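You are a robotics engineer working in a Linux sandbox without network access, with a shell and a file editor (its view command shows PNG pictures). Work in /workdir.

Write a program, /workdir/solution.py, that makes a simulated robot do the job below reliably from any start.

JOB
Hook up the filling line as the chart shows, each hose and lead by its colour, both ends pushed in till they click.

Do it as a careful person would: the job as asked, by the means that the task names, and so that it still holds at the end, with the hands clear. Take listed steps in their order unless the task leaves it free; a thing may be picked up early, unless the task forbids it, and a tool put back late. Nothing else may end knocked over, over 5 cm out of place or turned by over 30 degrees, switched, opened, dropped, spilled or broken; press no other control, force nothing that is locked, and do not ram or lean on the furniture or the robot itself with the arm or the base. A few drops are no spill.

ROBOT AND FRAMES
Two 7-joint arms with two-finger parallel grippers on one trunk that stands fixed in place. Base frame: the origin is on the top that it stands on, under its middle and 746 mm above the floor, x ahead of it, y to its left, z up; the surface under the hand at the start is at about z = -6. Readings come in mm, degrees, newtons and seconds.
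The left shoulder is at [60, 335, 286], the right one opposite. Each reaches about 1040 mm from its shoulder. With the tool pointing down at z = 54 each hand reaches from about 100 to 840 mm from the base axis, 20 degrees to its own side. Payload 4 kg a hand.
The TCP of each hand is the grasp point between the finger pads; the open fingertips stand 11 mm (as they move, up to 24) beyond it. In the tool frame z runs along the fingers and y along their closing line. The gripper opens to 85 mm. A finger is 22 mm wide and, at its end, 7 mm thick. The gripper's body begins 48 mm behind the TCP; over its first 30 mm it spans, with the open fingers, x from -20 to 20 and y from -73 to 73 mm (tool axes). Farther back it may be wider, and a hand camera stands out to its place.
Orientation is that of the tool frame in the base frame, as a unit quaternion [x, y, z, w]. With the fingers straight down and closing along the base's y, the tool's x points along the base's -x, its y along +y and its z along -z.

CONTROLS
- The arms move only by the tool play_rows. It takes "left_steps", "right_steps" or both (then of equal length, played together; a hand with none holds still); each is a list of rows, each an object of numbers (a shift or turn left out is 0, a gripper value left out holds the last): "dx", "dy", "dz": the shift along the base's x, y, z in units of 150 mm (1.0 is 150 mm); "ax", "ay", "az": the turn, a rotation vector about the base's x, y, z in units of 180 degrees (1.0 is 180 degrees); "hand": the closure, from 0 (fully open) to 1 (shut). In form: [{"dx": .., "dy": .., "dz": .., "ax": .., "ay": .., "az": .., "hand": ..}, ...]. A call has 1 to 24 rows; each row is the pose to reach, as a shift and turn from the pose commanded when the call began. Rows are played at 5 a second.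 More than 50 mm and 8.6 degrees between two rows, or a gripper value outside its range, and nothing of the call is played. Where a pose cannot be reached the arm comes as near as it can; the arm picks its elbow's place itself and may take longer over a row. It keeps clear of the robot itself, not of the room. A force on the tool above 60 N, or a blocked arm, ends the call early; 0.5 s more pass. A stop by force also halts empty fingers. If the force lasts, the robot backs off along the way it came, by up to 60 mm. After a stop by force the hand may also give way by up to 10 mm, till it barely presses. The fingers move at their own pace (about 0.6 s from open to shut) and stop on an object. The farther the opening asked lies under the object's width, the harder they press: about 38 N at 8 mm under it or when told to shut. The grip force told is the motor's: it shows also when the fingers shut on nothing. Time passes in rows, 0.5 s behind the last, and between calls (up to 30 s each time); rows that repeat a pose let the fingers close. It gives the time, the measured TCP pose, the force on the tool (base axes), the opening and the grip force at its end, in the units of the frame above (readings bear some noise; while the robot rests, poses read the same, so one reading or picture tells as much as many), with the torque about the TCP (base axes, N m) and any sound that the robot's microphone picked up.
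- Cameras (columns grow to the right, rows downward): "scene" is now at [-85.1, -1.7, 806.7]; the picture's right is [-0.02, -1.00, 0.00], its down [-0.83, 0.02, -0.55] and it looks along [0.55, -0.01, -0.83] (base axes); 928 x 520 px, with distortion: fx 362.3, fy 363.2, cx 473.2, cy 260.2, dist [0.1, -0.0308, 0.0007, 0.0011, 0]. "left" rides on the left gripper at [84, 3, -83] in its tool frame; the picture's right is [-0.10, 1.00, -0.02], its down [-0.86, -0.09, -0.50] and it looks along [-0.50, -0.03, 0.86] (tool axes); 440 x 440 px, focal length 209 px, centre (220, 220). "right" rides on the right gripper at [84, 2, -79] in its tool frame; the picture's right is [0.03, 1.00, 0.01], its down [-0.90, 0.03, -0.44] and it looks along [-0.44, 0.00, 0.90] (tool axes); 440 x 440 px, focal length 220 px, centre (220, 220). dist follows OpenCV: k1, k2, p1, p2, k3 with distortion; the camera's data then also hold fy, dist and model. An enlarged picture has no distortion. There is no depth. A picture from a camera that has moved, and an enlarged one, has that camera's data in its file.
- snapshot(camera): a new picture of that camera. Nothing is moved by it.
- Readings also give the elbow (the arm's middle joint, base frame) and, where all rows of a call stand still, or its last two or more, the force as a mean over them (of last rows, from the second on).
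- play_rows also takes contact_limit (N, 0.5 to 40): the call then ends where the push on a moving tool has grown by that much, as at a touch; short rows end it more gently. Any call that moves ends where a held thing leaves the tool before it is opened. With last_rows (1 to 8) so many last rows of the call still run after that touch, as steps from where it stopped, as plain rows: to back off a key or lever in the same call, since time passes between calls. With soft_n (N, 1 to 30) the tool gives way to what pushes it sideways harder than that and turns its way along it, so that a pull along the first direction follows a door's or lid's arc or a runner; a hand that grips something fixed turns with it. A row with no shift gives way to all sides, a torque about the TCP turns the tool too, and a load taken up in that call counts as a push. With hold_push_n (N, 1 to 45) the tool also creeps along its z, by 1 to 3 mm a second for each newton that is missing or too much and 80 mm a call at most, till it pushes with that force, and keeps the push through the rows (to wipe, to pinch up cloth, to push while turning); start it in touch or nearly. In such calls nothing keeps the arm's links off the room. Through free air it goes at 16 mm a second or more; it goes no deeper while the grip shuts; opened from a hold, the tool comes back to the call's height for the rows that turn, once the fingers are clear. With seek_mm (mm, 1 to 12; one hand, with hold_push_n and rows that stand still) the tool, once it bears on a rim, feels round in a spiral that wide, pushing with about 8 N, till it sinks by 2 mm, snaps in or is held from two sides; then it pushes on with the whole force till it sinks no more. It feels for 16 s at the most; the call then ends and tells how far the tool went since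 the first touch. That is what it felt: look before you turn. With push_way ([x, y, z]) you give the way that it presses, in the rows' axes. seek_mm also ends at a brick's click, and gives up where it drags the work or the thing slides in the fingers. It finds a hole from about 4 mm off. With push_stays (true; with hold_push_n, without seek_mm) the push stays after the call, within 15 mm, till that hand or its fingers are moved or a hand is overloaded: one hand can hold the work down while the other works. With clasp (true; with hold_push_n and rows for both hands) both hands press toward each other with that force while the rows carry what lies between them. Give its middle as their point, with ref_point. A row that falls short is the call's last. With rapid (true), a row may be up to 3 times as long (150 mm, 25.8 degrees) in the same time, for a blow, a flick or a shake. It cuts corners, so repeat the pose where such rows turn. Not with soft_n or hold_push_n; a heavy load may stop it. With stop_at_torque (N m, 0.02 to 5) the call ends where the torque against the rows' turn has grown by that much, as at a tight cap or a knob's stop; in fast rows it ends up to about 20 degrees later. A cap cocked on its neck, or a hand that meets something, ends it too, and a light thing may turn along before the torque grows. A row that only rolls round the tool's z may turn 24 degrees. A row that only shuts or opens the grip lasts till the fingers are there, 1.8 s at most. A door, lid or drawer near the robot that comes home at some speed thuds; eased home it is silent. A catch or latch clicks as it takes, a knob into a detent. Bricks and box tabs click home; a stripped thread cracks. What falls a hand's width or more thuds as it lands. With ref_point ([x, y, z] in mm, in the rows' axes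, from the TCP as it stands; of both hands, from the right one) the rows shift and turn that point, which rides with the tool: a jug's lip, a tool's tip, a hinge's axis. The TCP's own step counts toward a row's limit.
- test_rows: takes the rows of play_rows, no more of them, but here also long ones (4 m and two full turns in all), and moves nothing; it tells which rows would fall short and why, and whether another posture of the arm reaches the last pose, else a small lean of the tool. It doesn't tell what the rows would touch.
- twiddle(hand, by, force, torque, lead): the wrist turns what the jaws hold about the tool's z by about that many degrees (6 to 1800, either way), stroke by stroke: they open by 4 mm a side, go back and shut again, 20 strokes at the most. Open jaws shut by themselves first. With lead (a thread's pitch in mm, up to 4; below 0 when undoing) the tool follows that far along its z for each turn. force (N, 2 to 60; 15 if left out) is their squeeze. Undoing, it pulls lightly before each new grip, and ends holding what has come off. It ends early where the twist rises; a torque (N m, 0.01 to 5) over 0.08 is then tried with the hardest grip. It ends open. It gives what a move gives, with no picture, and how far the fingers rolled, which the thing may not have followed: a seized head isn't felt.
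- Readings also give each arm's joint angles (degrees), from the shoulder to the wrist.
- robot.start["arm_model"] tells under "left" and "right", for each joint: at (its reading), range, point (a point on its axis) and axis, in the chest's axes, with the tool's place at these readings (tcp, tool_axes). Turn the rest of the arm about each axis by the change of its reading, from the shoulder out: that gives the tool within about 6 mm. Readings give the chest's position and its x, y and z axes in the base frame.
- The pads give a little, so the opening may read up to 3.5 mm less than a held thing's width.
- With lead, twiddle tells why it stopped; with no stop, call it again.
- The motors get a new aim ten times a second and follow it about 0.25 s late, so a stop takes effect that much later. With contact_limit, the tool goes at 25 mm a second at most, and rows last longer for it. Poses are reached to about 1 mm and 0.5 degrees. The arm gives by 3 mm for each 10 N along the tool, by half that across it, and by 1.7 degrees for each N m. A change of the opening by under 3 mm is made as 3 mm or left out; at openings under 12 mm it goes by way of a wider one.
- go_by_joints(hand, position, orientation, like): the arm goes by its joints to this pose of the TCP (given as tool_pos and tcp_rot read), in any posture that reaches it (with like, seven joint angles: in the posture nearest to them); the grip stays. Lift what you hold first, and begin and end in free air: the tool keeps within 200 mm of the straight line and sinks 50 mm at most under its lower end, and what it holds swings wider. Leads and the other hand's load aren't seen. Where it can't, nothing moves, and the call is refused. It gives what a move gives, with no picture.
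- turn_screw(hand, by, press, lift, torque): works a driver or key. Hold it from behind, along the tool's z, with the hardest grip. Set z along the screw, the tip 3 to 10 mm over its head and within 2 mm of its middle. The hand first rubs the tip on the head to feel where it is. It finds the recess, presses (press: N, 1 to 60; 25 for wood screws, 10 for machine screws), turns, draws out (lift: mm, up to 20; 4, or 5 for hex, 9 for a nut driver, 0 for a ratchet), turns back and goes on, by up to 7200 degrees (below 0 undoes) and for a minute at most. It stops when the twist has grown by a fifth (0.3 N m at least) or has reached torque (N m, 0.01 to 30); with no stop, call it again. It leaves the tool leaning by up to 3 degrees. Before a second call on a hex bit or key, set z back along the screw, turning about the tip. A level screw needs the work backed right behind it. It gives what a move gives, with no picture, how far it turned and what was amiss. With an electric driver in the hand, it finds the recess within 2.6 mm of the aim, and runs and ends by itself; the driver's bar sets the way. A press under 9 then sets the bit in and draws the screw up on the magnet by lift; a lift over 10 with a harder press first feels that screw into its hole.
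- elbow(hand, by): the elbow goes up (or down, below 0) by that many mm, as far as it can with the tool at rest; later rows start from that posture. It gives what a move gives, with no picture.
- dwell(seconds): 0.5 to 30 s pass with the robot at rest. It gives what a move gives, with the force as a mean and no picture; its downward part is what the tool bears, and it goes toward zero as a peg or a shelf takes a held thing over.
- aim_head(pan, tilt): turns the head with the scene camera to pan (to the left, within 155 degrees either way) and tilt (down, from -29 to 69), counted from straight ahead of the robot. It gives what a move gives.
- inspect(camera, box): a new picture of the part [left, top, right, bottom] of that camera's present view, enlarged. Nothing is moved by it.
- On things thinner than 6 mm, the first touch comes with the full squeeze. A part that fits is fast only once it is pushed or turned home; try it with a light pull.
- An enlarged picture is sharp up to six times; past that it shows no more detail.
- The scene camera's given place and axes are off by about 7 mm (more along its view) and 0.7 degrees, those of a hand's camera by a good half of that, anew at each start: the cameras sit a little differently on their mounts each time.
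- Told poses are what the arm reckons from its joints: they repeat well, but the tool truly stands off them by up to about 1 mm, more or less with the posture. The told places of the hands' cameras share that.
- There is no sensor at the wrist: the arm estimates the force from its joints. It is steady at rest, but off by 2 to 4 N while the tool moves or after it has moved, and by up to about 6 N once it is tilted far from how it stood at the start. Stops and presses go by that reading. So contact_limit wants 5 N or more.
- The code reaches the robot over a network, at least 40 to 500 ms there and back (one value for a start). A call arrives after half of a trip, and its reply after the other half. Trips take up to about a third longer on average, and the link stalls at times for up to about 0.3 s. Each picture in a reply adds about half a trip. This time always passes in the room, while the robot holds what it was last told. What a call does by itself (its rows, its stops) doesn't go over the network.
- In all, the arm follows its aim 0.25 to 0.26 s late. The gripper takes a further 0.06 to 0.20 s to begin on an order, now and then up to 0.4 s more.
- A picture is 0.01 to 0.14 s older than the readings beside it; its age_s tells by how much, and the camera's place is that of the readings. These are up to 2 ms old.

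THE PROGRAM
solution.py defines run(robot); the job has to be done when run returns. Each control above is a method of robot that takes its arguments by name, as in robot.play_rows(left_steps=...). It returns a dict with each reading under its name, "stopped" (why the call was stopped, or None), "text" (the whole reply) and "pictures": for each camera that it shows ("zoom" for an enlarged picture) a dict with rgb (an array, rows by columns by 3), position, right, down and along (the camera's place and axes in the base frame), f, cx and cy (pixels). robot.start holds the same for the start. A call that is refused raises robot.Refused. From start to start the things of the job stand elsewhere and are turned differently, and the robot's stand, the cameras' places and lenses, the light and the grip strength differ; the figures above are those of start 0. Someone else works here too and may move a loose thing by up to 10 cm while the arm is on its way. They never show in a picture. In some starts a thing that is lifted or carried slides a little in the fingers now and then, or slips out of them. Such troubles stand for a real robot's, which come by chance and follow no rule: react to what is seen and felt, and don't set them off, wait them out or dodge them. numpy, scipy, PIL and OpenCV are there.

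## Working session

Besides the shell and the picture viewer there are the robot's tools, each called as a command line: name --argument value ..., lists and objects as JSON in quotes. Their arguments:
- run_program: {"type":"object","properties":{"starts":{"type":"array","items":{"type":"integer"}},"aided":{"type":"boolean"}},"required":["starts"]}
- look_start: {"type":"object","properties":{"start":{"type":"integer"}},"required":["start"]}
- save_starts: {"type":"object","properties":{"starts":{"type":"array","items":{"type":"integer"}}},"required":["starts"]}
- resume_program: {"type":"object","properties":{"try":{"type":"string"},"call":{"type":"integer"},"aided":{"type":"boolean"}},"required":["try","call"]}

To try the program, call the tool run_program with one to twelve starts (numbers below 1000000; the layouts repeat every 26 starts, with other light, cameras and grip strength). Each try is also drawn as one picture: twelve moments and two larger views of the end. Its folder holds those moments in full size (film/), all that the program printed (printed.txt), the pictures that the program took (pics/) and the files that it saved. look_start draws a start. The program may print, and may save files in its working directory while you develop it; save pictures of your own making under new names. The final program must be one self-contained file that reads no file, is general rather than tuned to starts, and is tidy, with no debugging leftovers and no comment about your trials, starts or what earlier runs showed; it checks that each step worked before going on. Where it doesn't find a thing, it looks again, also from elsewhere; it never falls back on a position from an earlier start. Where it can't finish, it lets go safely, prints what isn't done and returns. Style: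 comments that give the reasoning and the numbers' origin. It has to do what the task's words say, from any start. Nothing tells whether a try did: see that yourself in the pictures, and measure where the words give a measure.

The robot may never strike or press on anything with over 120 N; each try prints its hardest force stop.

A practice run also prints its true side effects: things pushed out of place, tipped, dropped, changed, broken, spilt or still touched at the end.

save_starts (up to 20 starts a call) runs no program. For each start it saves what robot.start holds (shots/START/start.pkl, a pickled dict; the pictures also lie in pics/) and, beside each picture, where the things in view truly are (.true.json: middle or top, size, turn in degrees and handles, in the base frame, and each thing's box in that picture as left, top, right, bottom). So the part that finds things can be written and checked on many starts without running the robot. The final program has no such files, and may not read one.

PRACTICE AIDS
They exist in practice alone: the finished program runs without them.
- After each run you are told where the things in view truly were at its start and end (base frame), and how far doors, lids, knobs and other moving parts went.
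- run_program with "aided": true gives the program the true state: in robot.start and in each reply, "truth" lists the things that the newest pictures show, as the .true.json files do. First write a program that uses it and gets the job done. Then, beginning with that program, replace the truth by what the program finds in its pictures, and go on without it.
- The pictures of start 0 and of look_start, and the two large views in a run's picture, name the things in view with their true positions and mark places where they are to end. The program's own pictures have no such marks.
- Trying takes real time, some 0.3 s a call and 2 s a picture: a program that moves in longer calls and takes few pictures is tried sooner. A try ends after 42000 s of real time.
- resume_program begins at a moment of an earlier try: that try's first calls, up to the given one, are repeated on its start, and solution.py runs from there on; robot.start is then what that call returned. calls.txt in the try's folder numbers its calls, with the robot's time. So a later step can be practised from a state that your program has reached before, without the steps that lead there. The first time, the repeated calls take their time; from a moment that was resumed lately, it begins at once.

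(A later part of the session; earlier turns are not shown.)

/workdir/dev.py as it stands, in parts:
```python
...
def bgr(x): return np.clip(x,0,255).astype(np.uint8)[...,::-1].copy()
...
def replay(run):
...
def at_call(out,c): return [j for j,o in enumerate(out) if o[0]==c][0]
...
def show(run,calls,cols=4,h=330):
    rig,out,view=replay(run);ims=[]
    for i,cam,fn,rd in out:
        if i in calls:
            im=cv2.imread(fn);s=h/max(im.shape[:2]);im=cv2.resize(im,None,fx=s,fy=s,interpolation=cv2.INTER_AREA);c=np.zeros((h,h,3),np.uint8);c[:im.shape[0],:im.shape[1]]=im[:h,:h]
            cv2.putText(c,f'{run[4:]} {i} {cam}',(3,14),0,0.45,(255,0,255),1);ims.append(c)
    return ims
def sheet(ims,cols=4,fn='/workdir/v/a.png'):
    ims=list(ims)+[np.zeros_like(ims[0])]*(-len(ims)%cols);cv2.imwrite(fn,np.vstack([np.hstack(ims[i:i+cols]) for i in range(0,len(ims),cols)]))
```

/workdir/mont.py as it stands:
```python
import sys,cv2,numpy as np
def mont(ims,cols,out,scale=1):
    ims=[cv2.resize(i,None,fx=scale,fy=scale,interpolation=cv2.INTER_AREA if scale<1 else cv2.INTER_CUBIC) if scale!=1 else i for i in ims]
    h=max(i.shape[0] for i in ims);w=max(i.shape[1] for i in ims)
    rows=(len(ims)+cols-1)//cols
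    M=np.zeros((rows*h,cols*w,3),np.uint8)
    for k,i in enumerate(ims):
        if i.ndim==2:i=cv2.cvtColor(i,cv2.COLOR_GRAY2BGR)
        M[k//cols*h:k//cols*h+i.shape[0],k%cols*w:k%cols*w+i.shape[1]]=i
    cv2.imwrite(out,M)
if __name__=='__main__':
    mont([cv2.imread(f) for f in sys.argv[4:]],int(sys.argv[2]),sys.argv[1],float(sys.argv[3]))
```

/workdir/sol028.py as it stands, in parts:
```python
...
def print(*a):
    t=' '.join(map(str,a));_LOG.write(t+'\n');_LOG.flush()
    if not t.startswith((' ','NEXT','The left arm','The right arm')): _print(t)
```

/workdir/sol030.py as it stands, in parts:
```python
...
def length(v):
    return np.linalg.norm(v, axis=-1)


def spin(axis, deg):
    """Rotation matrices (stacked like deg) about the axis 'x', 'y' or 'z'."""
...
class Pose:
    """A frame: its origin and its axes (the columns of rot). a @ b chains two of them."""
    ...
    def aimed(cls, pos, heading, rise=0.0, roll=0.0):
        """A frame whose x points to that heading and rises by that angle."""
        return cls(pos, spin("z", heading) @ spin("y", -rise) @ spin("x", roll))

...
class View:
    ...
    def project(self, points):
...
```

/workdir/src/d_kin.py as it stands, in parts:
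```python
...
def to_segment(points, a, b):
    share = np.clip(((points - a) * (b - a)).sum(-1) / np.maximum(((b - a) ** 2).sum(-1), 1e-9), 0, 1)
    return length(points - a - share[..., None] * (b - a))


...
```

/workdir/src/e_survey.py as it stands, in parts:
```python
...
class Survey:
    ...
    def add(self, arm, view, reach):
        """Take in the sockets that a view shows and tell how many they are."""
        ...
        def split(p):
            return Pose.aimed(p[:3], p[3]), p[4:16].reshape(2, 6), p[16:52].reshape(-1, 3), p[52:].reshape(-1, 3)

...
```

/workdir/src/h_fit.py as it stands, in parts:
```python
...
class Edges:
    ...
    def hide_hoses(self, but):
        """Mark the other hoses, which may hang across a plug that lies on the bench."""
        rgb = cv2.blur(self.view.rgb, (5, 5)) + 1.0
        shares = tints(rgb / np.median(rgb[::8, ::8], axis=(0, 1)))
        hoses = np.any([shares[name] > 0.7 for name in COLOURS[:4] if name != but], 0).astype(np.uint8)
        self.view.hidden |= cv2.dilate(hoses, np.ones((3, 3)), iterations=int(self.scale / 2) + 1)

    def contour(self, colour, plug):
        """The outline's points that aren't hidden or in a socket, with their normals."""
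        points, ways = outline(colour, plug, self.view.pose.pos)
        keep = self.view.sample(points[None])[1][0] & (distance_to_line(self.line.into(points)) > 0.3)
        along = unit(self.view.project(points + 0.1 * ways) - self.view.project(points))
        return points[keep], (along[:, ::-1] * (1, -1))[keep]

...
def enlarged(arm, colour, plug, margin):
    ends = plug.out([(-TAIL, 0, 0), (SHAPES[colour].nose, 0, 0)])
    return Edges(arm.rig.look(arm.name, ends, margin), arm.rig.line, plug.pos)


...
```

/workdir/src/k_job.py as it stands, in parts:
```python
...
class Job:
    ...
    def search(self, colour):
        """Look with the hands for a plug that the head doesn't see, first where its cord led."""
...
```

run_program --starts '[3028,3054,3020,3026]'

```text
start 3028: the program ran to its end; ended at 1648 s after 932 calls; force stops 0; side effects: none; picture: runs/034_start3028/film.png
truly, at the start (base frame, mm): red hose middle [382.0, 65.0, -2.0]; red coupler middle [322.0, 167.0, 1.0], turned -149.0 degrees; red coupler middle [418.0, -49.0, 1.0], turned 11.0 degrees; yellow hose middle [347.0, 104.0, 2.0]; yellow coupler middle [356.0, 218.0, 1.0], turned 178.0 degrees; yellow coupler middle [351.0, -11.0, 1.0], turned 1.0 degrees; blue hose middle [178.0, -39.0, -3.0]; blue coupler middle [215.0, 138.0, 1.0], turned -1.0 degrees; blue coupler middle [136.0, -214.0, 1.0], turned 145.0 degrees; green hose middle [303.0, -541.0, -3.0]; green coupler middle [357.0, -370.0, 1.0], turned 172.0 degrees; green coupler middle [214.0, -695.0, 1.0], turned -32.0 degrees; white lead middle [391.0, -229.0, -4.0]; white plug middle [268.0, -93.0, 0.0], turned -107.0 degrees; white plug middle [429.0, -409.0, 0.0], turned -16.0 degrees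; black lead middle [276.0, -298.0, -4.0]
truly, at the end (base frame, mm): red hose middle [415.0, 67.0, 33.0]; red coupler middle [480.0, 123.0, 39.0], turned -91.0 degrees; red coupler middle [478.0, 23.0, 39.0], turned 98.0 degrees; yellow hose middle [436.0, -82.0, 18.0]; yellow coupler middle [477.0, -26.0, 39.0], turned -92.0 degrees; yellow coupler middle [477.0, -61.0, 1.0], turned 157.0 degrees; blue hose middle [392.0, -251.0, 28.0]; blue coupler middle [476.0, -141.0, 39.0], turned 89.0 degrees; blue coupler middle [473.0, -351.0, 39.0], turned 89.0 degrees; green hose middle [393.0, -284.0, 22.0]; green coupler middle [475.0, -187.0, 39.0], turned 81.0 degrees; green coupler middle [471.0, -396.0, 39.0], turned 81.0 degrees; white lead middle [389.0, -343.0, 22.0]; white plug middle [475.0, -237.0, 39.0], turned 89.0 degrees; white plug middle [471.0, -466.0, 39.0], turned 94.0 degrees; black lead middle [381.0, -407.0, 20.0]
g again, since the yellow plug is not where it was seen.
Trying again, since the fingers did not close on the yellow cord alone.
Trying again, since no hand can get at the yellow plug.
Trying again, since no hand can get at the yellow plug.
Trying again, since no hand can get at the yellow plug.
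Trying again, since no hand can get at the yellow plug.
Trying again, since no hand can get at the yellow plug.
Trying again, since no hand can get at the yellow plug.
Trying again, since no hand can get at the yellow plug.
Trying again, since no hand can get at the yellow plug.
Trying again, since no hand can get at the yellow plug.
Trying again, since no hand can get at the yellow plug.
Trying again, since no hand can get at the yellow plug.
Trying again, since no hand can get at the yellow plug.
Trying again, since no hand can get at the yellow plug.
Trying again, since no hand can get at the yellow plug.
Trying again, since no hand can get at the yellow plug.
Trying again, since no hand can get at the yellow plug.
Trying again, since no hand can get at the yellow plug.
Trying again, since no hand can get at the yellow plug.
Trying again, since no hand can get at the yellow plug.
Trying again, since no hand can get at the yellow plug.
Trying again, since no hand can get at the yellow plug.
Trying again, since no hand can get at the yellow plug.
Trying again, since no hand can get at the yellow plug.
Trying again, since no hand can get at the yellow plug.
Trying again, since no hand can get at the yellow plug.
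Trying again, since no hand can get at the yellow plug.
Trying again, since no hand can get at the yellow plug.
Trying again, since no hand can get at the yellow plug.
Trying again, since no hand can get at the yellow plug.
Trying again, since no hand can get at the yellow plug.
Trying again, since no hand can get at the yellow plug.
Trying again, since no hand can get at the yellow plug.
Trying again, since no hand can get at the yellow plug.
Trying again, since no hand can get at the yellow plug.
Trying again, since no hand can get at the yellow plug.
Trying again, since no hand can get at the yellow plug.
Trying again, since no hand can get at the yellow plug.
Trying again, since no hand can get at the yellow plug.
Trying again, since no hand can get at the yellow plug.
Trying again, since no hand can get at the yellow plug.
Trying again, since no hand can get at the yellow plug.
Trying again, since no hand can get at the yellow plug.
Not done: PUMP IN.

start 3054: the program ran to its end; ended at 1179 s after 648 calls; force stops 0; side effects: none; picture: runs/034_start3054/film.png
truly, at the start (base frame, mm): red hose middle [382.0, 65.0, -2.0]; red coupler middle [322.0, 167.0, 1.0], turned -149.0 degrees; red coupler middle [418.0, -49.0, 1.0], turned 11.0 degrees; yellow hose middle [347.0, 104.0, 2.0]; yellow coupler middle [356.0, 218.0, 1.0], turned 178.0 degrees; yellow coupler middle [351.0, -11.0, 1.0], turned 1.0 degrees; blue hose middle [178.0, -39.0, -3.0]; blue coupler middle [215.0, 138.0, 1.0], turned -1.0 degrees; blue coupler middle [136.0, -214.0, 1.0], turned 145.0 degrees; green hose middle [303.0, -540.0, -3.0]; green coupler middle [357.0, -369.0, 1.0], turned 172.0 degrees; white lead middle [391.0, -229.0, -4.0]; white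 plug middle [268.0, -93.0, 0.0], turned -107.0 degrees; white plug middle [429.0, -409.0, 0.0], turned -16.0 degrees; black lead middle [276.0, -298.0, -4.0]; black plug middle [377.0, -142.0, 0.0], turned 126.0 degrees
truly, at the end (base frame, mm): red hose middle [416.0, 67.0, 31.0]; red coupler middle [480.0, 124.0, 39.0], turned -90.0 degrees; red coupler middle [478.0, 23.0, 38.0], turned 152.0 degrees; yellow hose middle [419.0, -62.0, 21.0]; yellow coupler middle [477.0, -26.0, 39.0], turned -92.0 degrees; yellow coupler middle [477.0, -96.0, 39.0], turned -91.0 degrees; blue hose middle [392.0, -250.0, 28.0]; blue coupler middle [475.0, -141.0, 39.0], turned 88.0 degrees; blue coupler middle [473.0, -351.0, 39.0], turned 89.0 degrees; green hose middle [393.0, -285.0, 21.0]; green coupler middle [475.0, -187.0, 39.0], turned 45.0 degrees; green coupler middle [472.0, -396.0, 38.0], turned 107.0 degrees; white lead middle [389.0, -344.0, 22.0]; white plug middle [475.0, -236.0, 39.0], turned 89.0 degrees; white plug middle [472.0, -466.0, 39.0], turned 88.0 degrees; black lead middle [381.0, -406.0, 20.0]
Trying again, since something is in the way before NOZZLES B.
Trying again, since the fingers did not get beside the white plug.
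Trying again, since the hand met something over the white cord.
Trying again, since the yellow plug is not where it was seen.
Trying again, since the yellow plug is not where it was seen.
Trying again, since the yellow plug is not where it was seen.
Trying again, since the hand met something over the yellow cord.
All twelve ends are home as the chart shows.

start 3020: the program ran to its end; ended at 1041 s after 618 calls; force stops 0; side effects: none; picture: runs/034_start3020/film.png
truly, at the start (base frame, mm): red hose middle [728.0, 4.0, -4.0]; red coupler middle [828.0, 69.0, 0.0], turned 123.0 degrees; red coupler middle [632.0, -65.0, 0.0], turned -60.0 degrees; yellow hose middle [822.0, 94.0, -4.0]; yellow coupler middle [937.0, 101.0, 0.0], turned -90.0 degrees; yellow coupler middle [709.0, 74.0, 0.0], turned -71.0 degrees; blue hose middle [755.0, 238.0, -4.0]; blue coupler middle [924.0, 233.0, 0.0], turned -114.0 degrees; blue coupler middle [633.0, 137.0, 0.0], turned 156.0 degrees; green hose middle [170.0, -18.0, -4.0]; green coupler middle [339.0, 40.0, 0.0], turned 102.0 degrees; green coupler middle [6.0, -91.0, 0.0], turned 114.0 degrees; white lead middle [363.0, -25.0, -6.0]; white plug middle [555.0, -24.0, -2.0], turned -97.0 degrees; white plug middle [194.0, -99.0, -2.0], turned 133.0 degrees; black lead middle [278.0, 114.0, -6.0]
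truly, at the end (base frame, mm): red hose middle [765.0, -12.0, 35.0]; red coupler middle [829.0, -69.0, 38.0], turned 20.0 degrees; red coupler middle [730.0, -79.0, 38.0], turned 5.0 degrees; yellow hose middle [645.0, -25.0, 32.0]; yellow coupler middle [680.0, -85.0, 37.0], turned -1.0 degrees; yellow coupler middle [610.0, -93.0, 37.0], turned 8.0 degrees; blue hose middle [447.0, -28.0, 28.0]; blue coupler middle [566.0, -98.0, 37.0], turned -171.0 degrees; blue coupler middle [357.0, -120.0, 37.0], turned -177.0 degrees; green hose middle [414.0, -32.0, 23.0]; green coupler middle [521.0, -102.0, 37.0], turned -167.0 degrees; green coupler middle [312.0, -125.0, 37.0], turned -175.0 degrees; white lead middle [342.0, -36.0, 16.0]; white plug middle [471.0, -109.0, 37.0], turned -173.0 degrees; white plug middle [243.0, -133.0, 37.0], turned -175.0 degrees; black lead middle [293.0, -36.0, 21.0]
Trying again, since the red plug has moved.
Trying again, since the red plug has moved.
Trying again, since the red plug has moved.
Trying again, since the red plug has moved.
Trying again, since the red plug has moved.
Trying again, since the red plug has moved.
Trying again, since the red plug has moved.
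Trying again, since the red plug has moved.
All twelve ends are home as the chart shows.

start 3026: the program ran to its end; ended at 1111 s after 600 calls; force stops 0; side effects: none; picture: runs/034_start3026/film.png
truly, at the start (base frame, mm): red hose middle [864.0, -134.0, 0.0]; red coupler middle [979.0, -159.0, 3.0], turned 83.0 degrees; red coupler middle [753.0, -87.0, 3.0], turned -119.0 degrees; yellow hose middle [673.0, 127.0, 0.0]; yellow coupler middle [788.0, 125.0, 3.0], turned 90.0 degrees; yellow coupler middle [558.0, 131.0, 3.0], turned -92.0 degrees; blue hose middle [840.0, 61.0, -1.0]; blue coupler middle [983.0, -41.0, 3.0], turned -139.0 degrees; blue coupler middle [671.0, 91.0, 3.0], turned 96.0 degrees; green hose middle [293.0, 78.0, -1.0]; green coupler middle [460.0, 72.0, 3.0], turned 111.0 degrees; green coupler middle [178.0, 189.0, 3.0], turned -156.0 degrees; white lead middle [483.0, -63.0, -2.0]; white plug middle [659.0, -100.0, 2.0], turned -134.0 degrees; white plug middle [315.0, -141.0, 2.0], turned 127.0 degrees; black lead middle [361.0, -57.0, -2.0]
truly, at the end (base frame, mm): red hose middle [807.0, -117.0, 33.0]; red coupler middle [862.0, -182.0, 41.0], turned 0.0 degrees; red coupler middle [762.0, -180.0, 41.0], turned 178.0 degrees; yellow hose middle [684.0, -114.0, 36.0]; yellow coupler middle [712.0, -179.0, 41.0], turned -2.0 degrees; yellow coupler middle [642.0, -177.0, 41.0], turned -1.0 degrees; blue hose middle [488.0, -92.0, 32.0]; blue coupler middle [597.0, -176.0, 41.0], turned 168.0 degrees; blue coupler middle [387.0, -172.0, 41.0], turned 174.0 degrees; green hose middle [454.0, -92.0, 28.0]; green coupler middle [552.0, -175.0, 41.0], turned -3.0 degrees; green coupler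 middle [342.0, -171.0, 41.0], turned 1.0 degrees; white lead middle [383.0, -86.0, 18.0]; white plug middle [502.0, -175.0, 41.0], turned 180.0 degrees; white plug middle [272.0, -169.0, 41.0], turned 173.0 degrees; black lead middle [333.0, -82.0, 18.0]
Trying again, since the red plug is not where it was seen.
All twelve ends are home as the chart shows.
```

```bash
cd /workdir; grep -v "another way" runs/034_start3028/log.txt | awk '/^NEXT/{p=($2=="yellow"||$2=="red")} p' | cut -c1-150 | grep -v "lying.* 0\.[0-4][0-9]*$" | grep -v "disc\|standout\|push cap\|hole\|held" | head -34; echo; grep -v "another way" runs/034_start3020/log.txt | grep -B7 -m2 "has moved" | cut -c1-150 | head -9;  grep -v "another way" runs/034_start3020/log.txt | grep -A8 "has moved" | tail -8 | cut -c1-150
```

```text
NEXT red [(31, [-180.0, 49.0], 'left'), (17, [-69.0, -189.0], 'left')] call 452
  lying red [419.9 -58.8   4.2] h-79.8 r-0.4 2.7 1.0
  HOOK left FILTER IN swing 79 at [ -67. -184.    8.] h-79 lean 10 roll 0 endroll 0 open 28 slide 0 cost 2.7 to [-120. -100.]
  lying red [419.7 -58.5   3. ] h-79.7 r-0.0 1.6 1.0
  took left gap 16.3 grip 41.0 off [-0.37 -0.17  0.43]
  JUDGE FILTER IN True
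NEXT red [(7, [-194.0, 40.0], 'left')] call 487
  lying red [302.7 166.2   3.7] h117.8 r-1.3 2.3 0.99
  HOOK left URN OUT swing -119 at [-190.   41.    8.] h119 lean 10 roll 0 endroll 0 open 22 slide 8 cost 7.0 to [-70.   0.]
  lying red [303.2 165.7   3.1] h117.9 r-1.2 1.6 0.99
  lying red [303.5 165.1   2.8] h118.2 r-0.3 1.3 1.0
  took left gap 16.0 grip 40.7 off [ 1.35 -0.36  0.27]
  JUDGE URN OUT True
NEXT yellow [(30, [-150.0, -136.0], 'right'), (16, [-64.0, 93.0], 'left')] call 522
  lying yellow [430.7 213.5   4.2] h84.4 r-11.3 2.8 1.0
  HOOK left FILTER OUT swing -85 at [-62.  91.   8.] h85 lean 10 roll 0 endroll 0 open 28 slide 0 cost 2.4 to [-120. -150.]
  lying yellow [430.6 213.6   3.6] h84.4 r-11.1 2.2 1.0
  took left gap 16.0 grip 40.9 off [0.52 0.07 0.23]
  JUDGE FILTER OUT True
NEXT yellow [(23, [-69.0, -248.0], 'right'), (37, [-6.0, -177.0], None)] call 557
Trying again, since the yellow plug is not where it was seen.
NEXT yellow [(31, [-70.0, -244.0], 'right'), (37, [-6.0, -177.0], None)] call 570
Trying again, since the yellow plug is not where it was seen.
NEXT yellow [(37, [-6.0, -177.0], None)] call 578
  lying yellow [480.9 -50.5   5.2] h59.9 r2.7 3.8 0.91
  TOW right r 8 at [  -7. -174.    8.] h61 lean 20 roll -24 endroll -24 open 22 slide -20 cost 21.2 to [-132. -107.] []
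  lying yellow [476.8 -50.5   5.1] h60.0 r2.0 3.7 0.99
  lying yellow [477.9 -51.3   3.6] h65.0 r0.6 2.2 0.96
  took right gap 0.0 grip 30.6 off [2.4  3.52 4.86]
Trying again, since the fingers did not close on the yellow cord alone.
NEXT yellow [(52, [-9.0, -177.0], None)] call 597
  lying yellow [481.7 -51.9   3.7] h66.4 r1.6 2.3 0.92
Trying again, since no hand can get at the yellow plug.
NEXT yellow [(61, [-9.0, -177.0], None)] call 605

  JUDGE FILTER IN True
NEXT red [(27, [-196.0, 68.0], 'left')] call 75
  lying red [858.7  97.1   1.5] h20.8 r-4.6 2.1 0.99
  HOOK left URN OUT swing -105 at [-174.   49.    8.] h105 lean 30 roll 0 endroll 15 open 22 slide -44 cost 19.2 to [-70.  -0.]
  lying red [857.4  96.5  -0.4] h21.0 r-5.1 0.2 0.27
  lying red [857.2  96.2   0.7] h20.7 r-3.7 1.3 0.46
  lying red [859.3  97.    1.3] h20.4 r-1.2 1.8 0.39
Trying again, since the red plug has moved.
NEXT red [(27, [-196.0, 68.0], 'left')] call 89
NEXT green [(24, [-185.0, -468.0], 'right'), (30, [-73.0, -842.0], None)] call 253
  lying green [348.9  42.9   1.7] h13.0 r-0.3 2.3 1.0
  HOOK right PUMP B swing -97 at [-175. -464.    8.] h97 lean 10 roll 0 endroll 0 open 28 slide 0 cost 2.3 to [-120. -310.]
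  lying green [348.7  42.9   0.9] h13.0 r-0.3 1.5 0.99
  took right gap 16.4 grip 38.7 off [-0.13 -0.11  0.  ]
  held [-0.2  0.2  0. ] h0.2 r-0.0 0.9
  hole [-0.    0.15  0.04]
  push cap 42 [0.1 0.5] -14.9:0 -11.4:1 -9.8:3 -8.7:7 -8.3:9 -6.2:11 -6.0:13 -5.3:17 -4.8:20 -4.3:22 -0.4:22! [0.1 0.2]
```

```bash
cd /workdir && rm -f v/a.png; grep -E "HOOK left URN|TOW|NEXT red" runs/034_start3020/log.txt | cut -c1-130; python3 - <<'E'
from dev import *
run='034_start3028'
rig,out,view=replay(run)
ims=[]
for c in (451,486,521,556,604):
    j=at_call(out,c);im=cv2.imread(out[j][2])[0:400,380:780].copy();cv2.putText(im,str(c),(3,14),0,0.5,(255,0,255),1);ims.append(im)
c=[i for i,cam,fn,rd in out if (605<i<=612) and cam!='scene']
ims+=show(run,c,h=400)
rig,out,view=replay('034_start3020')
ims+=show('034_start3020',[i for i,cam,fn,rd in out if (75<i<=88) and cam!='scene'],h=400)
sheet(ims[:10],5)
E
```

```text
NEXT red [(41, [-43.0, -202.0], 'left'), (46, [-176.0, 42.0], 'left')] call 40
NEXT red [(27, [-196.0, 68.0], 'left')] call 75
  HOOK left URN OUT swing -105 at [-174.   49.    8.] h105 lean 30 roll 0 endroll 15 open 22 slide -44 cost 19.2 to [-70.  -0.]
NEXT red [(27, [-196.0, 68.0], 'left')] call 89
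  HOOK left URN OUT swing -105 at [-174.   49.    8.] h105 lean 30 roll 0 endroll 15 open 22 slide -44 cost 19.2 to [-70.  -0.]
NEXT red [(23, [-196.0, 68.0], 'left')] call 104
  HOOK left URN OUT swing -105 at [-174.   49.    8.] h105 lean 30 roll 0 endroll 15 open 22 slide -38 cost 18.5 to [-70.  -0.]
NEXT red [(23, [-196.0, 68.0], 'left')] call 117
  TOW left r 8 at [-174.   49.    8.] h105 lean 35 roll 0 endroll 0 open 22 slide -38 cost 16.7 to [-182. -100.] []
NEXT red [(23, [-196.0, 68.0], 'left')] call 130
  HOOK left URN OUT swing -106 at [-174.   49.    8.] h106 lean 30 roll 0 endroll 15 open 22 slide -38 cost 18.5 to [-70.  -0.]
NEXT red [(27, [-196.0, 68.0], 'left')] call 143
  HOOK left URN OUT swing -105 at [-174.   49.    8.] h105 lean 30 roll 0 endroll 15 open 22 slide -44 cost 19.2 to [-70.  -0.]
NEXT red [(23, [-196.0, 68.0], 'left')] call 158
  HOOK left URN OUT swing -105 at [-174.   49.    8.] h105 lean 30 roll 0 endroll 15 open 22 slide -38 cost 18.5 to [-70.  -0.]
NEXT red [(23, [-196.0, 68.0], 'left')] call 240
  TOW left r 8 at [-174.   49.    8.] h105 lean 35 roll 0 endroll 0 open 22 slide -38 cost 17.8 to [-182. -100.] []
NEXT red [(18, [-196.0, 63.0], 'left')] call 546
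  HOOK left URN OUT swing -110 at [-174.   44.    8.] h110 lean 30 roll 0 endroll 15 open 28 slide 0 cost 12.7 to [-70.  -0.]
```

View /workdir/v/a.png

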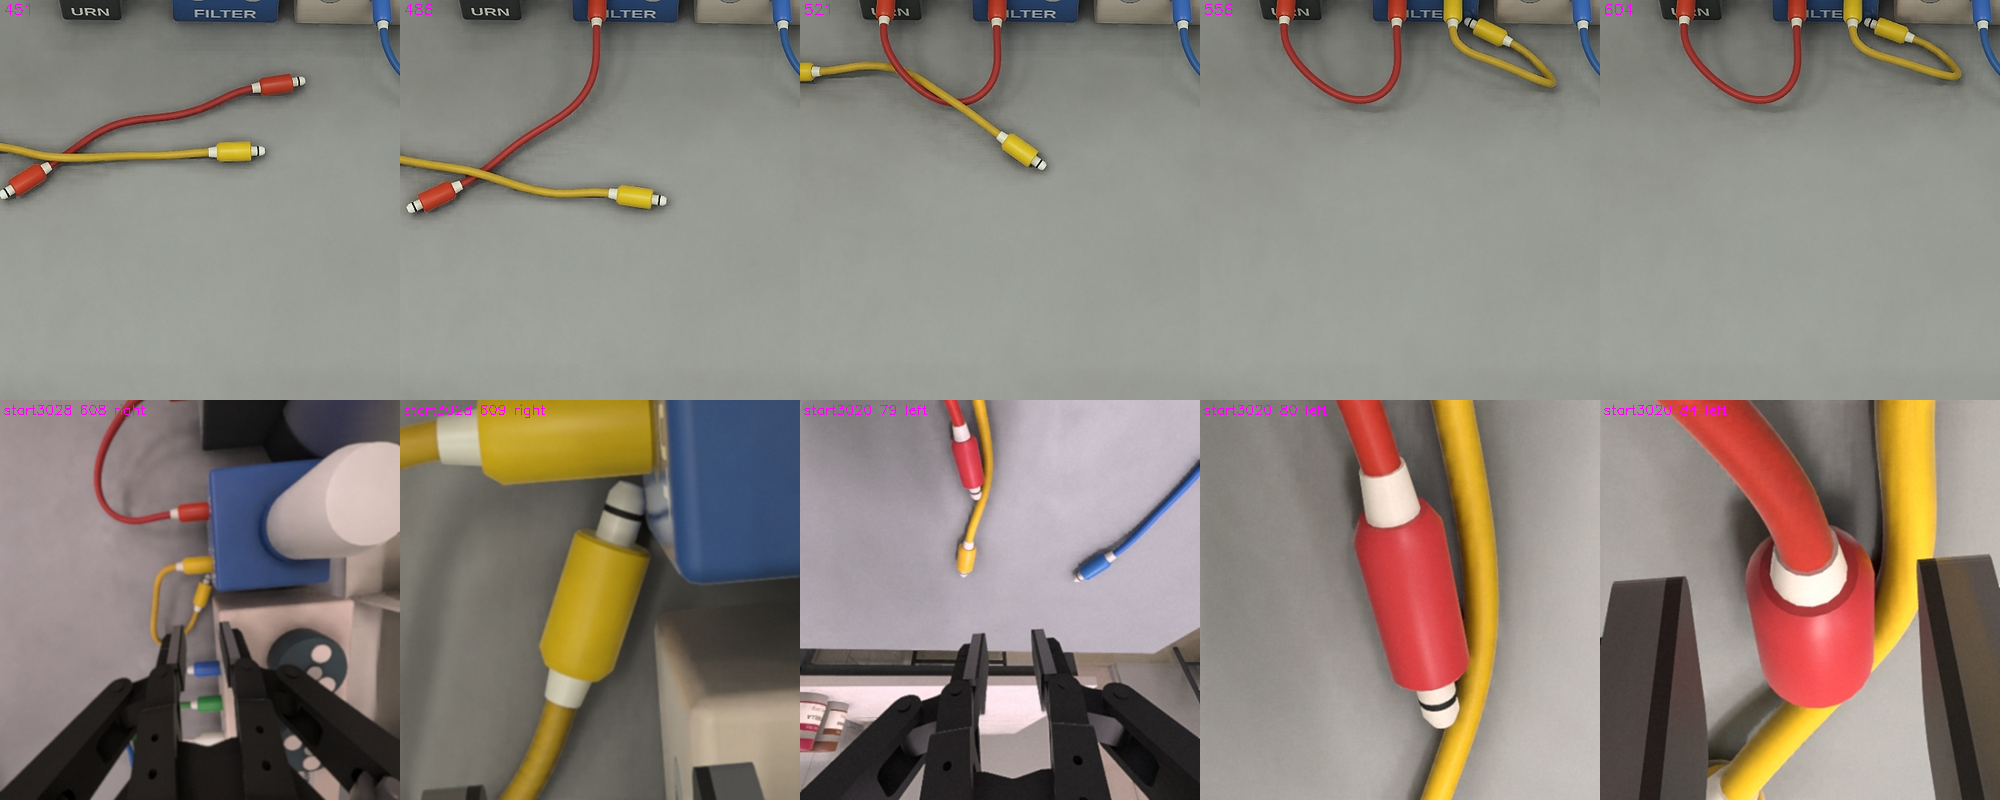

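```bash
cd /workdir && cat > t38.py <<'E'
import glob,re,numpy as np,ast
from dev import *
R=[]
for f in sorted(glob.glob('/workdir/runs/0[23][0-9]_*/log.txt')):
    if f.split('/')[3][:3]<'023': continue
    blocks=open(f).read().split('NEXT ')[1:];done=set()
    for n,b in enumerate(blocks):
        c=b.split()[0]
        m=re.search(r'HOOK \w+ (.*?) swing (-?\d+) at \[(.*?)\] h(-?\d+).* to \[(.*?)\]',b)
        if c in done or not m or 'JUDGE' not in b: continue
        done.add(c);at=np.array(m[3].split(),float)[:2];to=np.array(m[5].split(),float);h=float(m[4])
        cands=[np.array(x[1]) for x in ast.literal_eval(b[b.index('['):b.index(' call')])]
        oth=[x for x in cands if length(x-at)>60]
        if len(oth)!=1: continue
        k0=at-56*spin('z',h)[:2,0];k1=to-(56,0)
        d=float(to_segment(oth[0],k0,k1))
        nb=[x for x in blocks[n+1:] if x.split()[0]==c]
        if not nb: continue
        m2=re.search(r'(HOOK|TOW).* at \[(.*?)\] h(-?\d+)',''.join(nb))
        R.append((round(d),f.split('/')[3],c,m[1],at.tolist(),oth[0].tolist(),len(nb),m2 and m2[2],m2 and m2[3]))
R.sort()
for lo,hi in ((0,30),(30,60),(60,100),(100,150),(150,999)):
    v=[r[6] for r in R if lo<=r[0]<hi];print(lo,hi,len(v),np.mean(np.array(v)>1).round(2),np.mean(np.array(v)>3).round(2))
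for r in R[:22]: print(*r)
E
python3 t38.py; cat > t39.py <<'E'
from dev import *
rig,out,view=replay('034_start3020')
v=view(at_call(out,84));rig.look=lambda *a:v
rough=Pose.aimed([858.7,97.1,rig.bench+8],20.8)
e=enlarged(rig.arms['left'],'red',rough,14);e.hide_hoses('red')
im=bgr(v.rgb);im[v.hidden>0]//=2
pl=Pose.aimed([857.2,96.2,0.7],20.7,-3.7)
for p in v.project(e.contour('red',pl)[0]): cv2.circle(im,tuple(p.round().astype(int).tolist()),2,(0,255,0),-1)
cv2.imwrite('v/a.png',cv2.resize(im,(600,600)))
E
rm -f v/a.png; python3 t39.py
```

```text
0 30 23 0.39 0.13
30 60 8 0.12 0.0
60 100 5 0.2 0.0
100 150 16 0.31 0.19
150 999 244 0.08 0.02
4 027_start1027 yellow FILTER OUT [-54.0, 138.0] [-160.0, -102.0] 1 -223. -242.   11. -142
4 028_start2015 yellow FILTER OUT [-55.0, 137.0] [-160.0, -101.0] 1 -245. -187.   10. -164
5 025_start39 yellow FILTER OUT [-54.0, 138.0] [-161.0, -102.0] 1 -224. -241.   10. -143
5 027_start39 yellow FILTER OUT [-55.0, 138.0] [-162.0, -102.0] 1 -220. -247.   11. -140
5 028_start39 yellow FILTER OUT [-54.0, 138.0] [-161.0, -102.0] 1 -224. -242.   10. -142
7 027_start1030 yellow FILTER OUT [-15.0, 162.0] [-141.0, -67.0] 1 -243. -185.   11. -163
11 033_start3028 yellow FILTER OUT [-52.0, 89.0] [-153.0, -133.0] 2   -6. -192.    8. 47
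12 024_start18 yellow FILTER OUT [-142.0, 97.0] [-179.0, -162.0] 1 -245. -188.   11. -168
12 033_start2014 yellow FILTER OUT [-55.0, 88.0] [-156.0, -141.0] 1 -218. -128.   14. 156
15 024_start25 yellow FILTER OUT [-128.0, 136.0] [-186.0, -112.0] 1 -242. -193.   11. -165
15 034_start3028 yellow FILTER OUT [-62.0, 91.0] [-150.0, -136.0] 45   -7. -174.    8. 61
16 028_start2008 black PUMP POWER [-112.0, -113.0] [-180.0, -420.0] 2 -188. -462.    7. -41
16 028_start2014 yellow FILTER OUT [-61.0, 88.0] [-154.0, -144.0] 1 -210. -111.    8. 145
16 028_start2027 yellow FILTER OUT [-128.0, 137.0] [-188.0, -120.0] 1 -243. -194.   10. -165
17 024_start16 yellow FILTER OUT [-14.0, 167.0] [-114.0, -66.0] 1 -242. -189.   10. -161
19 034_start3054 yellow FILTER OUT [-59.0, 92.0] [-148.0, -140.0] 6  -16. -119.    8. 46
21 033_start3054 yellow FILTER OUT [-61.0, 90.0] [-147.0, -143.0] 7  -34. -157.    4. 37
22 033_start3022 blue PUMP A [-142.0, 124.0] [-198.0, -259.0] 3 -228. -447.    8. -74
25 023_start6 blue PUMP A [-140.0, 158.0] [-198.0, -220.0] 3 -230. -444.    8. -76
25 028_start2008 blue PUMP A [-140.0, 157.0] [-198.0, -224.0] 3 -230. -444.    8. -78
27 024_start15 yellow FILTER OUT [-106.0, 79.0] [-161.0, -172.0] 1 -196. -277.   10. -126
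27 024_start6 blue PUMP A [-142.0, 143.0] [-201.0, -235.0] 3 -228. -444.    8. -77
```

View /workdir/v/a.png

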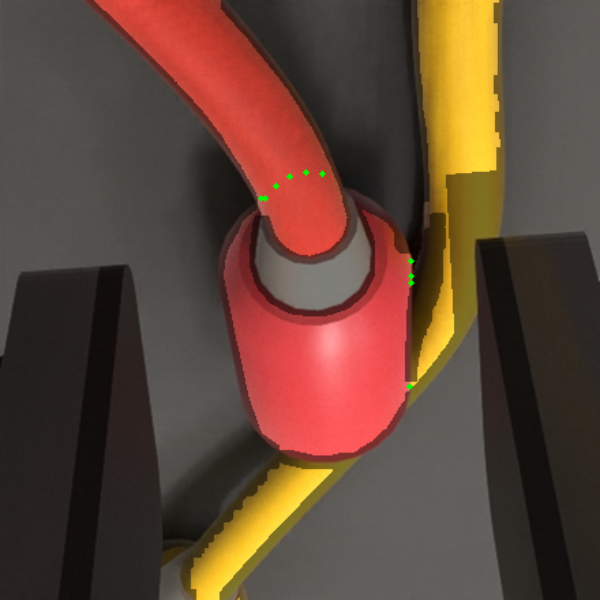

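```bash
cd /workdir && ls && wc -l src/*.py && cat src/h_fit.py
```

```text
__pycache__
build.sh
cases.py
ctx.sh
det0.pkl
det1.pkl
dev.py
devrec.py
ed.py
ex1.py
ex2.py
ex3.py
ex4.py
ex5.py
ex6.py
ex7.py
exhead.py
first_sightings.pkl
geo.py
kin.py
lastz.py
lib0.py
mkprobe.py
mont.py
pics
runs
seated.py
shots
sock0.py
sol020.py
sol023.py
sol024.py
sol026.py
sol028.py
sol030.py
solution.py
src
src024
src025
src026
src028
src030
start0
t1.py
t10.py
t11.py
t12.py
t13.py
t14.py
t15.py
t16.py
t17.py
t18.py
t19.py
t2.py
t20.py
t21.py
t22.py
t23.py
t24.py
t25.py
t26.py
t27.py
t28.py
t29.py
t3.py
t30.py
t31.py
t32.py
t33.py
t34.py
t35.py
t36.py
t37.py
t38.py
t39.py
t4.py
t5.py
t6.py
t7.py
t8.py
t9.py
tc.py
tp.py
tq.py
tr.py
tr2.py
tr3.py
ts.py
v
   107 src/a_head.py
    55 src/b_view.py
    78 src/c_line.py
   434 src/d_kin.py
   157 src/e_survey.py
    45 src/f_chart.py
   144 src/g_cords.py
   199 src/h_fit.py
   170 src/i_move.py
   128 src/j_plug.py
   420 src/k_job.py
  1937 total
# ----------------------------------------------------------------- measuring a plug from close by

def lathe(colour):
    """A plug's profile from its cord to its tip: (x, radius, number of the paint from there on)."""
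    s = SHAPES[colour]
    hose = s.cord > 3  # its coupler has a white ferrule and a black seal; a lead has a boot
    seal = [(5.3, s.pin, 2), (6.55, s.pin, 1)] if hose else []
    return np.array([(-TAIL - 1, s.cord, 0), (-TAIL, s.cord, hose), (-TAIL, s.cord + 0.4, hose), (-BODY, 4.85, 0),
                     (-BODY, 0.75 * s.body, 0), (3 - BODY, s.body, 0), (-1, s.body, 0), (0, s.body - 1, 0), (0, s.pin, 1),
                     *seal, (s.nose - 2.8, s.pin, 1), (s.nose, 0.55 * s.pin, 1), (s.nose, 0, 1)], float)


def outline(colour, plug, eye):
    """Points on the edges that a plug shows to an eye, and the edges' directions there."""
    x, r, paint = lathe(colour).T
    e = plug.into(eye)
    frame = plug @ Pose(np.zeros(3), spin("x", np.degrees(np.arctan2(e[2], e[1]))))  # its y toward the eye
    e = frame.into(eye)
    dx, dr = np.diff(x), np.diff(r)
    # A band of the profile faces the eye where the cosine of the angle round the axis is over this.
    edge_on = (dx * r[:-1] + dr * (e[0] - x[:-1])) / np.maximum(dx * e[1], 1e-6)
    points, ways = [], []
    for k in range(len(dx)):
        if dx[k] > 1.9 and abs(edge_on[k]) < 1:
            for angle, share in itertools.product(np.arccos(edge_on[k]) * np.array([-1, 1]), np.arange(1, dx[k] - 0.7, 1.5) / dx[k]):
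                out = np.array([0, np.cos(angle), np.sin(angle)])
                points.append([x[k] + share * dx[k], 0, 0] + (r[k] + share * dr[k]) * out)
                ways.append([dx[k], 0, 0] + dr[k] * out)
        for angle in np.linspace(0, 2 * np.pi, 2 * int(2 * r[k] + 2) if k else 0, endpoint=False):
            before, after = np.cos(angle) > edge_on[k - 1:k + 1]
            if before != after or before and paint[k - 1] != paint[k]:
                points.append([x[k], r[k] * np.cos(angle), r[k] * np.sin(angle)])
                ways.append([0, -np.sin(angle), np.cos(angle)])
    points, ways = np.array(points), unit(ways)
    sight = points[:, None] + unit(e - points)[:, None] * np.arange(0.4, 40, 0.5)[:, None]
    free = (length(sight[..., 1:]) > np.interp(sight[..., 0], x, r, 0, 0) - 0.03).all(1)
    return frame.out(points[free]), ways[free] @ frame.rot.T


class Edges:
    """The colour edges of an enlarged picture, to which a plug's outline is fitted."""

    def __init__(self, view, line, near):
        self.view, self.line, self.scale = view, line, float(view.pixels_per_mm(near))
        # Dividing by the brightness round it makes an edge as strong in shadow as in light.
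        light = view.rgb.astype(np.float32) + 10
        self.level = cv2.GaussianBlur(light.mean(-1), (0, 0), 2.5)
        image = 2 * light - light.mean(-1, keepdims=True)  # hue counts double, as shading has none
        self.slopes = {}
        for name, blur in (("coarse", max(0.45 * self.scale, 1.0)), ("fine", 1.2)):
            smooth = cv2.GaussianBlur(image, (0, 0), blur)
            self.slopes[name] = [cv2.Sobel(smooth, -1, *axis, scale=np.hypot(blur, 1) / 8) for axis in ((1, 0), (0, 1))]

    def hide_hoses(self, but):
        """Mark the other hoses, which may hang across a plug that lies on the bench."""
        rgb = cv2.blur(self.view.rgb, (5, 5)) + 1.0
        shares = tints(rgb / np.median(rgb[::8, ::8], axis=(0, 1)))
        hoses = np.any([shares[name] > 0.7 for name in COLOURS[:4] if name != but], 0).astype(np.uint8)
        self.view.hidden |= cv2.dilate(hoses, np.ones((3, 3)), iterations=int(self.scale / 2) + 1)

    def contour(self, colour, plug):
        """The outline's points that aren't hidden or in a socket, with their normals."""
        points, ways = outline(colour, plug, self.view.pose.pos)
        keep = self.view.sample(points[None])[1][0] & (distance_to_line(self.line.into(points)) > 0.3)
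        along = unit(self.view.project(points + 0.1 * ways) - self.view.project(points))
        return points[keep], (along[:, ::-1] * (1, -1))[keep]

    def strength(self, kind, uv, normals):
        """The change of colour along the normals at these pixels, and the brightness there."""
        uv = np.clip(uv, -10, 1e4).astype(np.float32)
        across = sum(cv2.remap(slope, uv, None, cv2.INTER_LINEAR) * normals[:, k, None] for k, slope in enumerate(self.slopes[kind]))
        return length(across), cv2.remap(self.level, uv, None, cv2.INTER_LINEAR, borderValue=1e6)

    def scan(self, colour, plugs, shifts):
        """The best of these poses, each tried with all these shifts."""
        best = (-1.0, plugs[0])
        for plug in plugs:
            points, normals = self.contour(colour, plug)
            if len(points) > 10:
                strength = np.divide(*self.strength("coarse", self.view.project(points + shifts[:, None]), normals))
                score = (strength / (strength + 0.25)).mean(1)
                if score.max() > best[0]:
                    best = (score.max(), plug.shifted(shifts[score.argmax()]))
        return best[1]

    def matches(self, colour, plug, reach):
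        """For each point of the outline: its normal, the pixel of the edge near it and that edge's weight."""
        points, normals = self.contour(colour, plug)
        if not len(points):
            return points, normals, normals, np.zeros(0)
        offsets = np.linspace(-1, 1, 41) * max(reach * self.scale, 2.5)
        uv = self.view.project(points) + offsets[:, None, None] * normals
        change, level = self.strength("fine", uv, normals)
        peaks = (change / level)[1:-1] * (change[1:-1] >= np.maximum(change[:-2], change[2:]))
        best = (peaks / (peaks + 0.25) * (1 - 0.5 * (offsets[1:-1, None] / offsets[-1]) ** 2)).argmax(0)
        each = np.arange(len(points))
        return points, normals, uv[best + 1, each], ramp(peaks[best, each], 0.04, 0.15)


def nudged(plug, by):
    """A plug shifted along its own axes and turned about its middle, up and then to the left."""
    return plug @ Pose.aimed(np.subtract(by[:3], [BODY / 2, 0, 0]), by[4], by[3]) @ Pose([BODY / 2, 0, 0])


def fit_plug(colour, edges, plug, expected, doubt):
    """Draw a plug's pose onto the edges. What they leave open stays as expected, within the doubt
    (three shifts, two turns). Gives the pose and the share of its outline that lies on an edge."""
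    middle = np.array([-BODY / 2, 0, 0])
    for reach in (1.5, 1.0, 0.7, 0.5):
        points, normals, uv, weights = edges.matches(colour, plug, reach)
        own = plug.into(points)

        def gaps(pose):
            return ((edges.view.project(pose.out(own)) - uv) * normals).sum(1) / edges.scale

        def misfit(by):
            pose = nudged(plug, by)
            miss = gaps(pose) * weights / 0.25
            off = np.r_[expected.into(pose.out(middle)) - middle, np.degrees(pose.ahead @ expected.rot)[:0:-1]]
            return np.r_[miss / (1 + 2 * miss ** 2) ** 0.35, off / doubt]  # a false edge counts for little

        plug = nudged(plug, least_squares(misfit, np.zeros(5), max_nfev=10).x)
    return plug, (weights * (abs(gaps(plug)) < 0.4)).sum() / max(len(weights), 20)


def enlarged(arm, colour, plug, margin):
    ends = plug.out([(-TAIL, 0, 0), (SHAPES[colour].nose, 0, 0)])
    return Edges(arm.rig.look(arm.name, ends, margin), arm.rig.line, plug.pos)


def measure_lying(arm, colour, rough, play=8):
    """The pose of a loose plug from the hand's camera; None if no plug lies about there, within
    that play along its axis."""
    edges = enlarged(arm, colour, rough, play + 6)
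    edges.hide_hoses(but=colour)
    rest = arm.rig.bench + SHAPES[colour].body
    sight = edges.view.pose.pos - rough.pos
    sight /= sight[2]
    flat = Pose.aimed(rough.pos + (rest - rough.pos[2]) * sight, rough.heading)
    # Most plugs lie flat and as the map shows. A slanting view puts the map far off, and a plug may
    # be propped on a cord or hang from its own; the search widens to these cases.
    for heights, rises, swings, more in (([rough.pos[2] - rest], [rough.rise], 16, 0), ([0], [0], 48, 8),
                                         ((0, 7, 15, 25, 36), (-36, -24, -12, 0, 12, 24), 16, 0)):
        turned = [nudged(flat, [0, 0, 0, rise, swing]) for rise in rises for swing in range(-swings, swings + 1, 4)]
        shifts = lattice([*flat.rot.T[:2], sight], *(np.arange(-span - more, span + more + 0.1, 0.8) for span in (play, 4.8)), heights)
        plug, support = fit_plug(colour, edges, edges.scan(colour, turned, shifts), flat, (30, 30, 12, 15, 30))
        print("  lying", colour, P(plug), round(plug.pos[2] - rest, 1), round(support, 2))  #dev
        if support > 0.6:
            # Only its size in the picture tells its height, and that errs by some percent of the
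            # distance. Within that, it rests on the bench: flat, or tilted on its lower end.
            lift = plug.out([(0, 0, 0), (3 - BODY, 0, 0)])[:, 2].min() - rest
            if lift > 0.06 * (edges.view.pose.pos[2] - rest):
                return plug
            if abs(plug.rise) > 6:
                return plug.shifted(-lift * sight)
            return fit_plug(colour, edges, plug, flat, (30, 30, 0.1, 0.5, 30))[0]
    return None


def measure_held(edges, colour, expected):
    """The pose of the plug in the fingers, where it may have slid or tipped; None if it isn't seen.
    It is taken to have tipped only if that fits clearly better."""
    best, least = None, 0.35
    for sinks, tips, doubt in (([0], [0], (3, 1, 0.6, 0.8, 0.5)), (range(-8, 7, 2), range(-40, 41, 4), (6, 1, 3, 12, 0.5))):
        shifts = lattice(expected.rot.T, np.arange(-10, 10.1, 0.5), np.linspace(-1.5, 1.5, 5), sinks)
        first = edges.scan(colour, [nudged(expected, [0, 0, 0, tip, 0]) for tip in tips], shifts)
        plug, support = fit_plug(colour, edges, first, expected, doubt)
        print("  held", P(expected.inverse() @ plug), round(support, 2))  #dev
        if support > least:
            best, least = plug, support + 0.15
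        if support > 0.7:
            break
    return best


def find_disc(edges, socket):
    """The socket as this picture shows it, by the rim of its grey disc round the plug. In an unlike
    posture the arm's reckoning differs from the survey's by up to 4 mm."""
    eye = socket.into(edges.view.pose.pos)
    angles = np.arctan2(eye[2], eye[1]) + np.linspace(-1.7, 1.7, 35)
    rim = socket.out(DISC * np.stack([0 * angles, np.cos(angles), np.sin(angles)], -1))
    normals = unit(np.gradient(edges.view.project(rim), axis=0))[:, ::-1] * (1, -1)
    shifts = lattice(socket.rot.T[1:], np.linspace(-3, 3, 31), np.linspace(-6, 6, 61))
    strength = np.divide(*edges.strength("fine", edges.view.project(rim + shifts[:, None]), normals))
    score = (strength / (strength + 0.05)).mean(1)
    print("  disc", shifts[score.argmax()] @ socket.rot, round(score.max(), 2))  #dev
    return socket.shifted(shifts[score.argmax()])


def measure_standout(arm, colour, socket):
    """How far the body of the plug in a socket stands off the device; None if no plug is seen there."""
    edges = enlarged(arm, colour, socket @ Pose([-5, 0, 0]), 12)
    socket = find_disc(edges, socket)
    shifts = lattice(socket.rot.T[:2], np.arange(-SHAPES[colour].nose, 2.1, 0.4), np.linspace(-1, 1, 5))
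    plug, support = fit_plug(colour, edges, edges.scan(colour, [socket @ Pose([-0.5, 0, 0])], shifts), socket, (10, 1, 0.2, 1, 2))
    print("  standout", P(socket.inverse() @ plug), round(support, 2))  #dev
    return -socket.into(plug.pos)[0] if support > 0.4 else None
```

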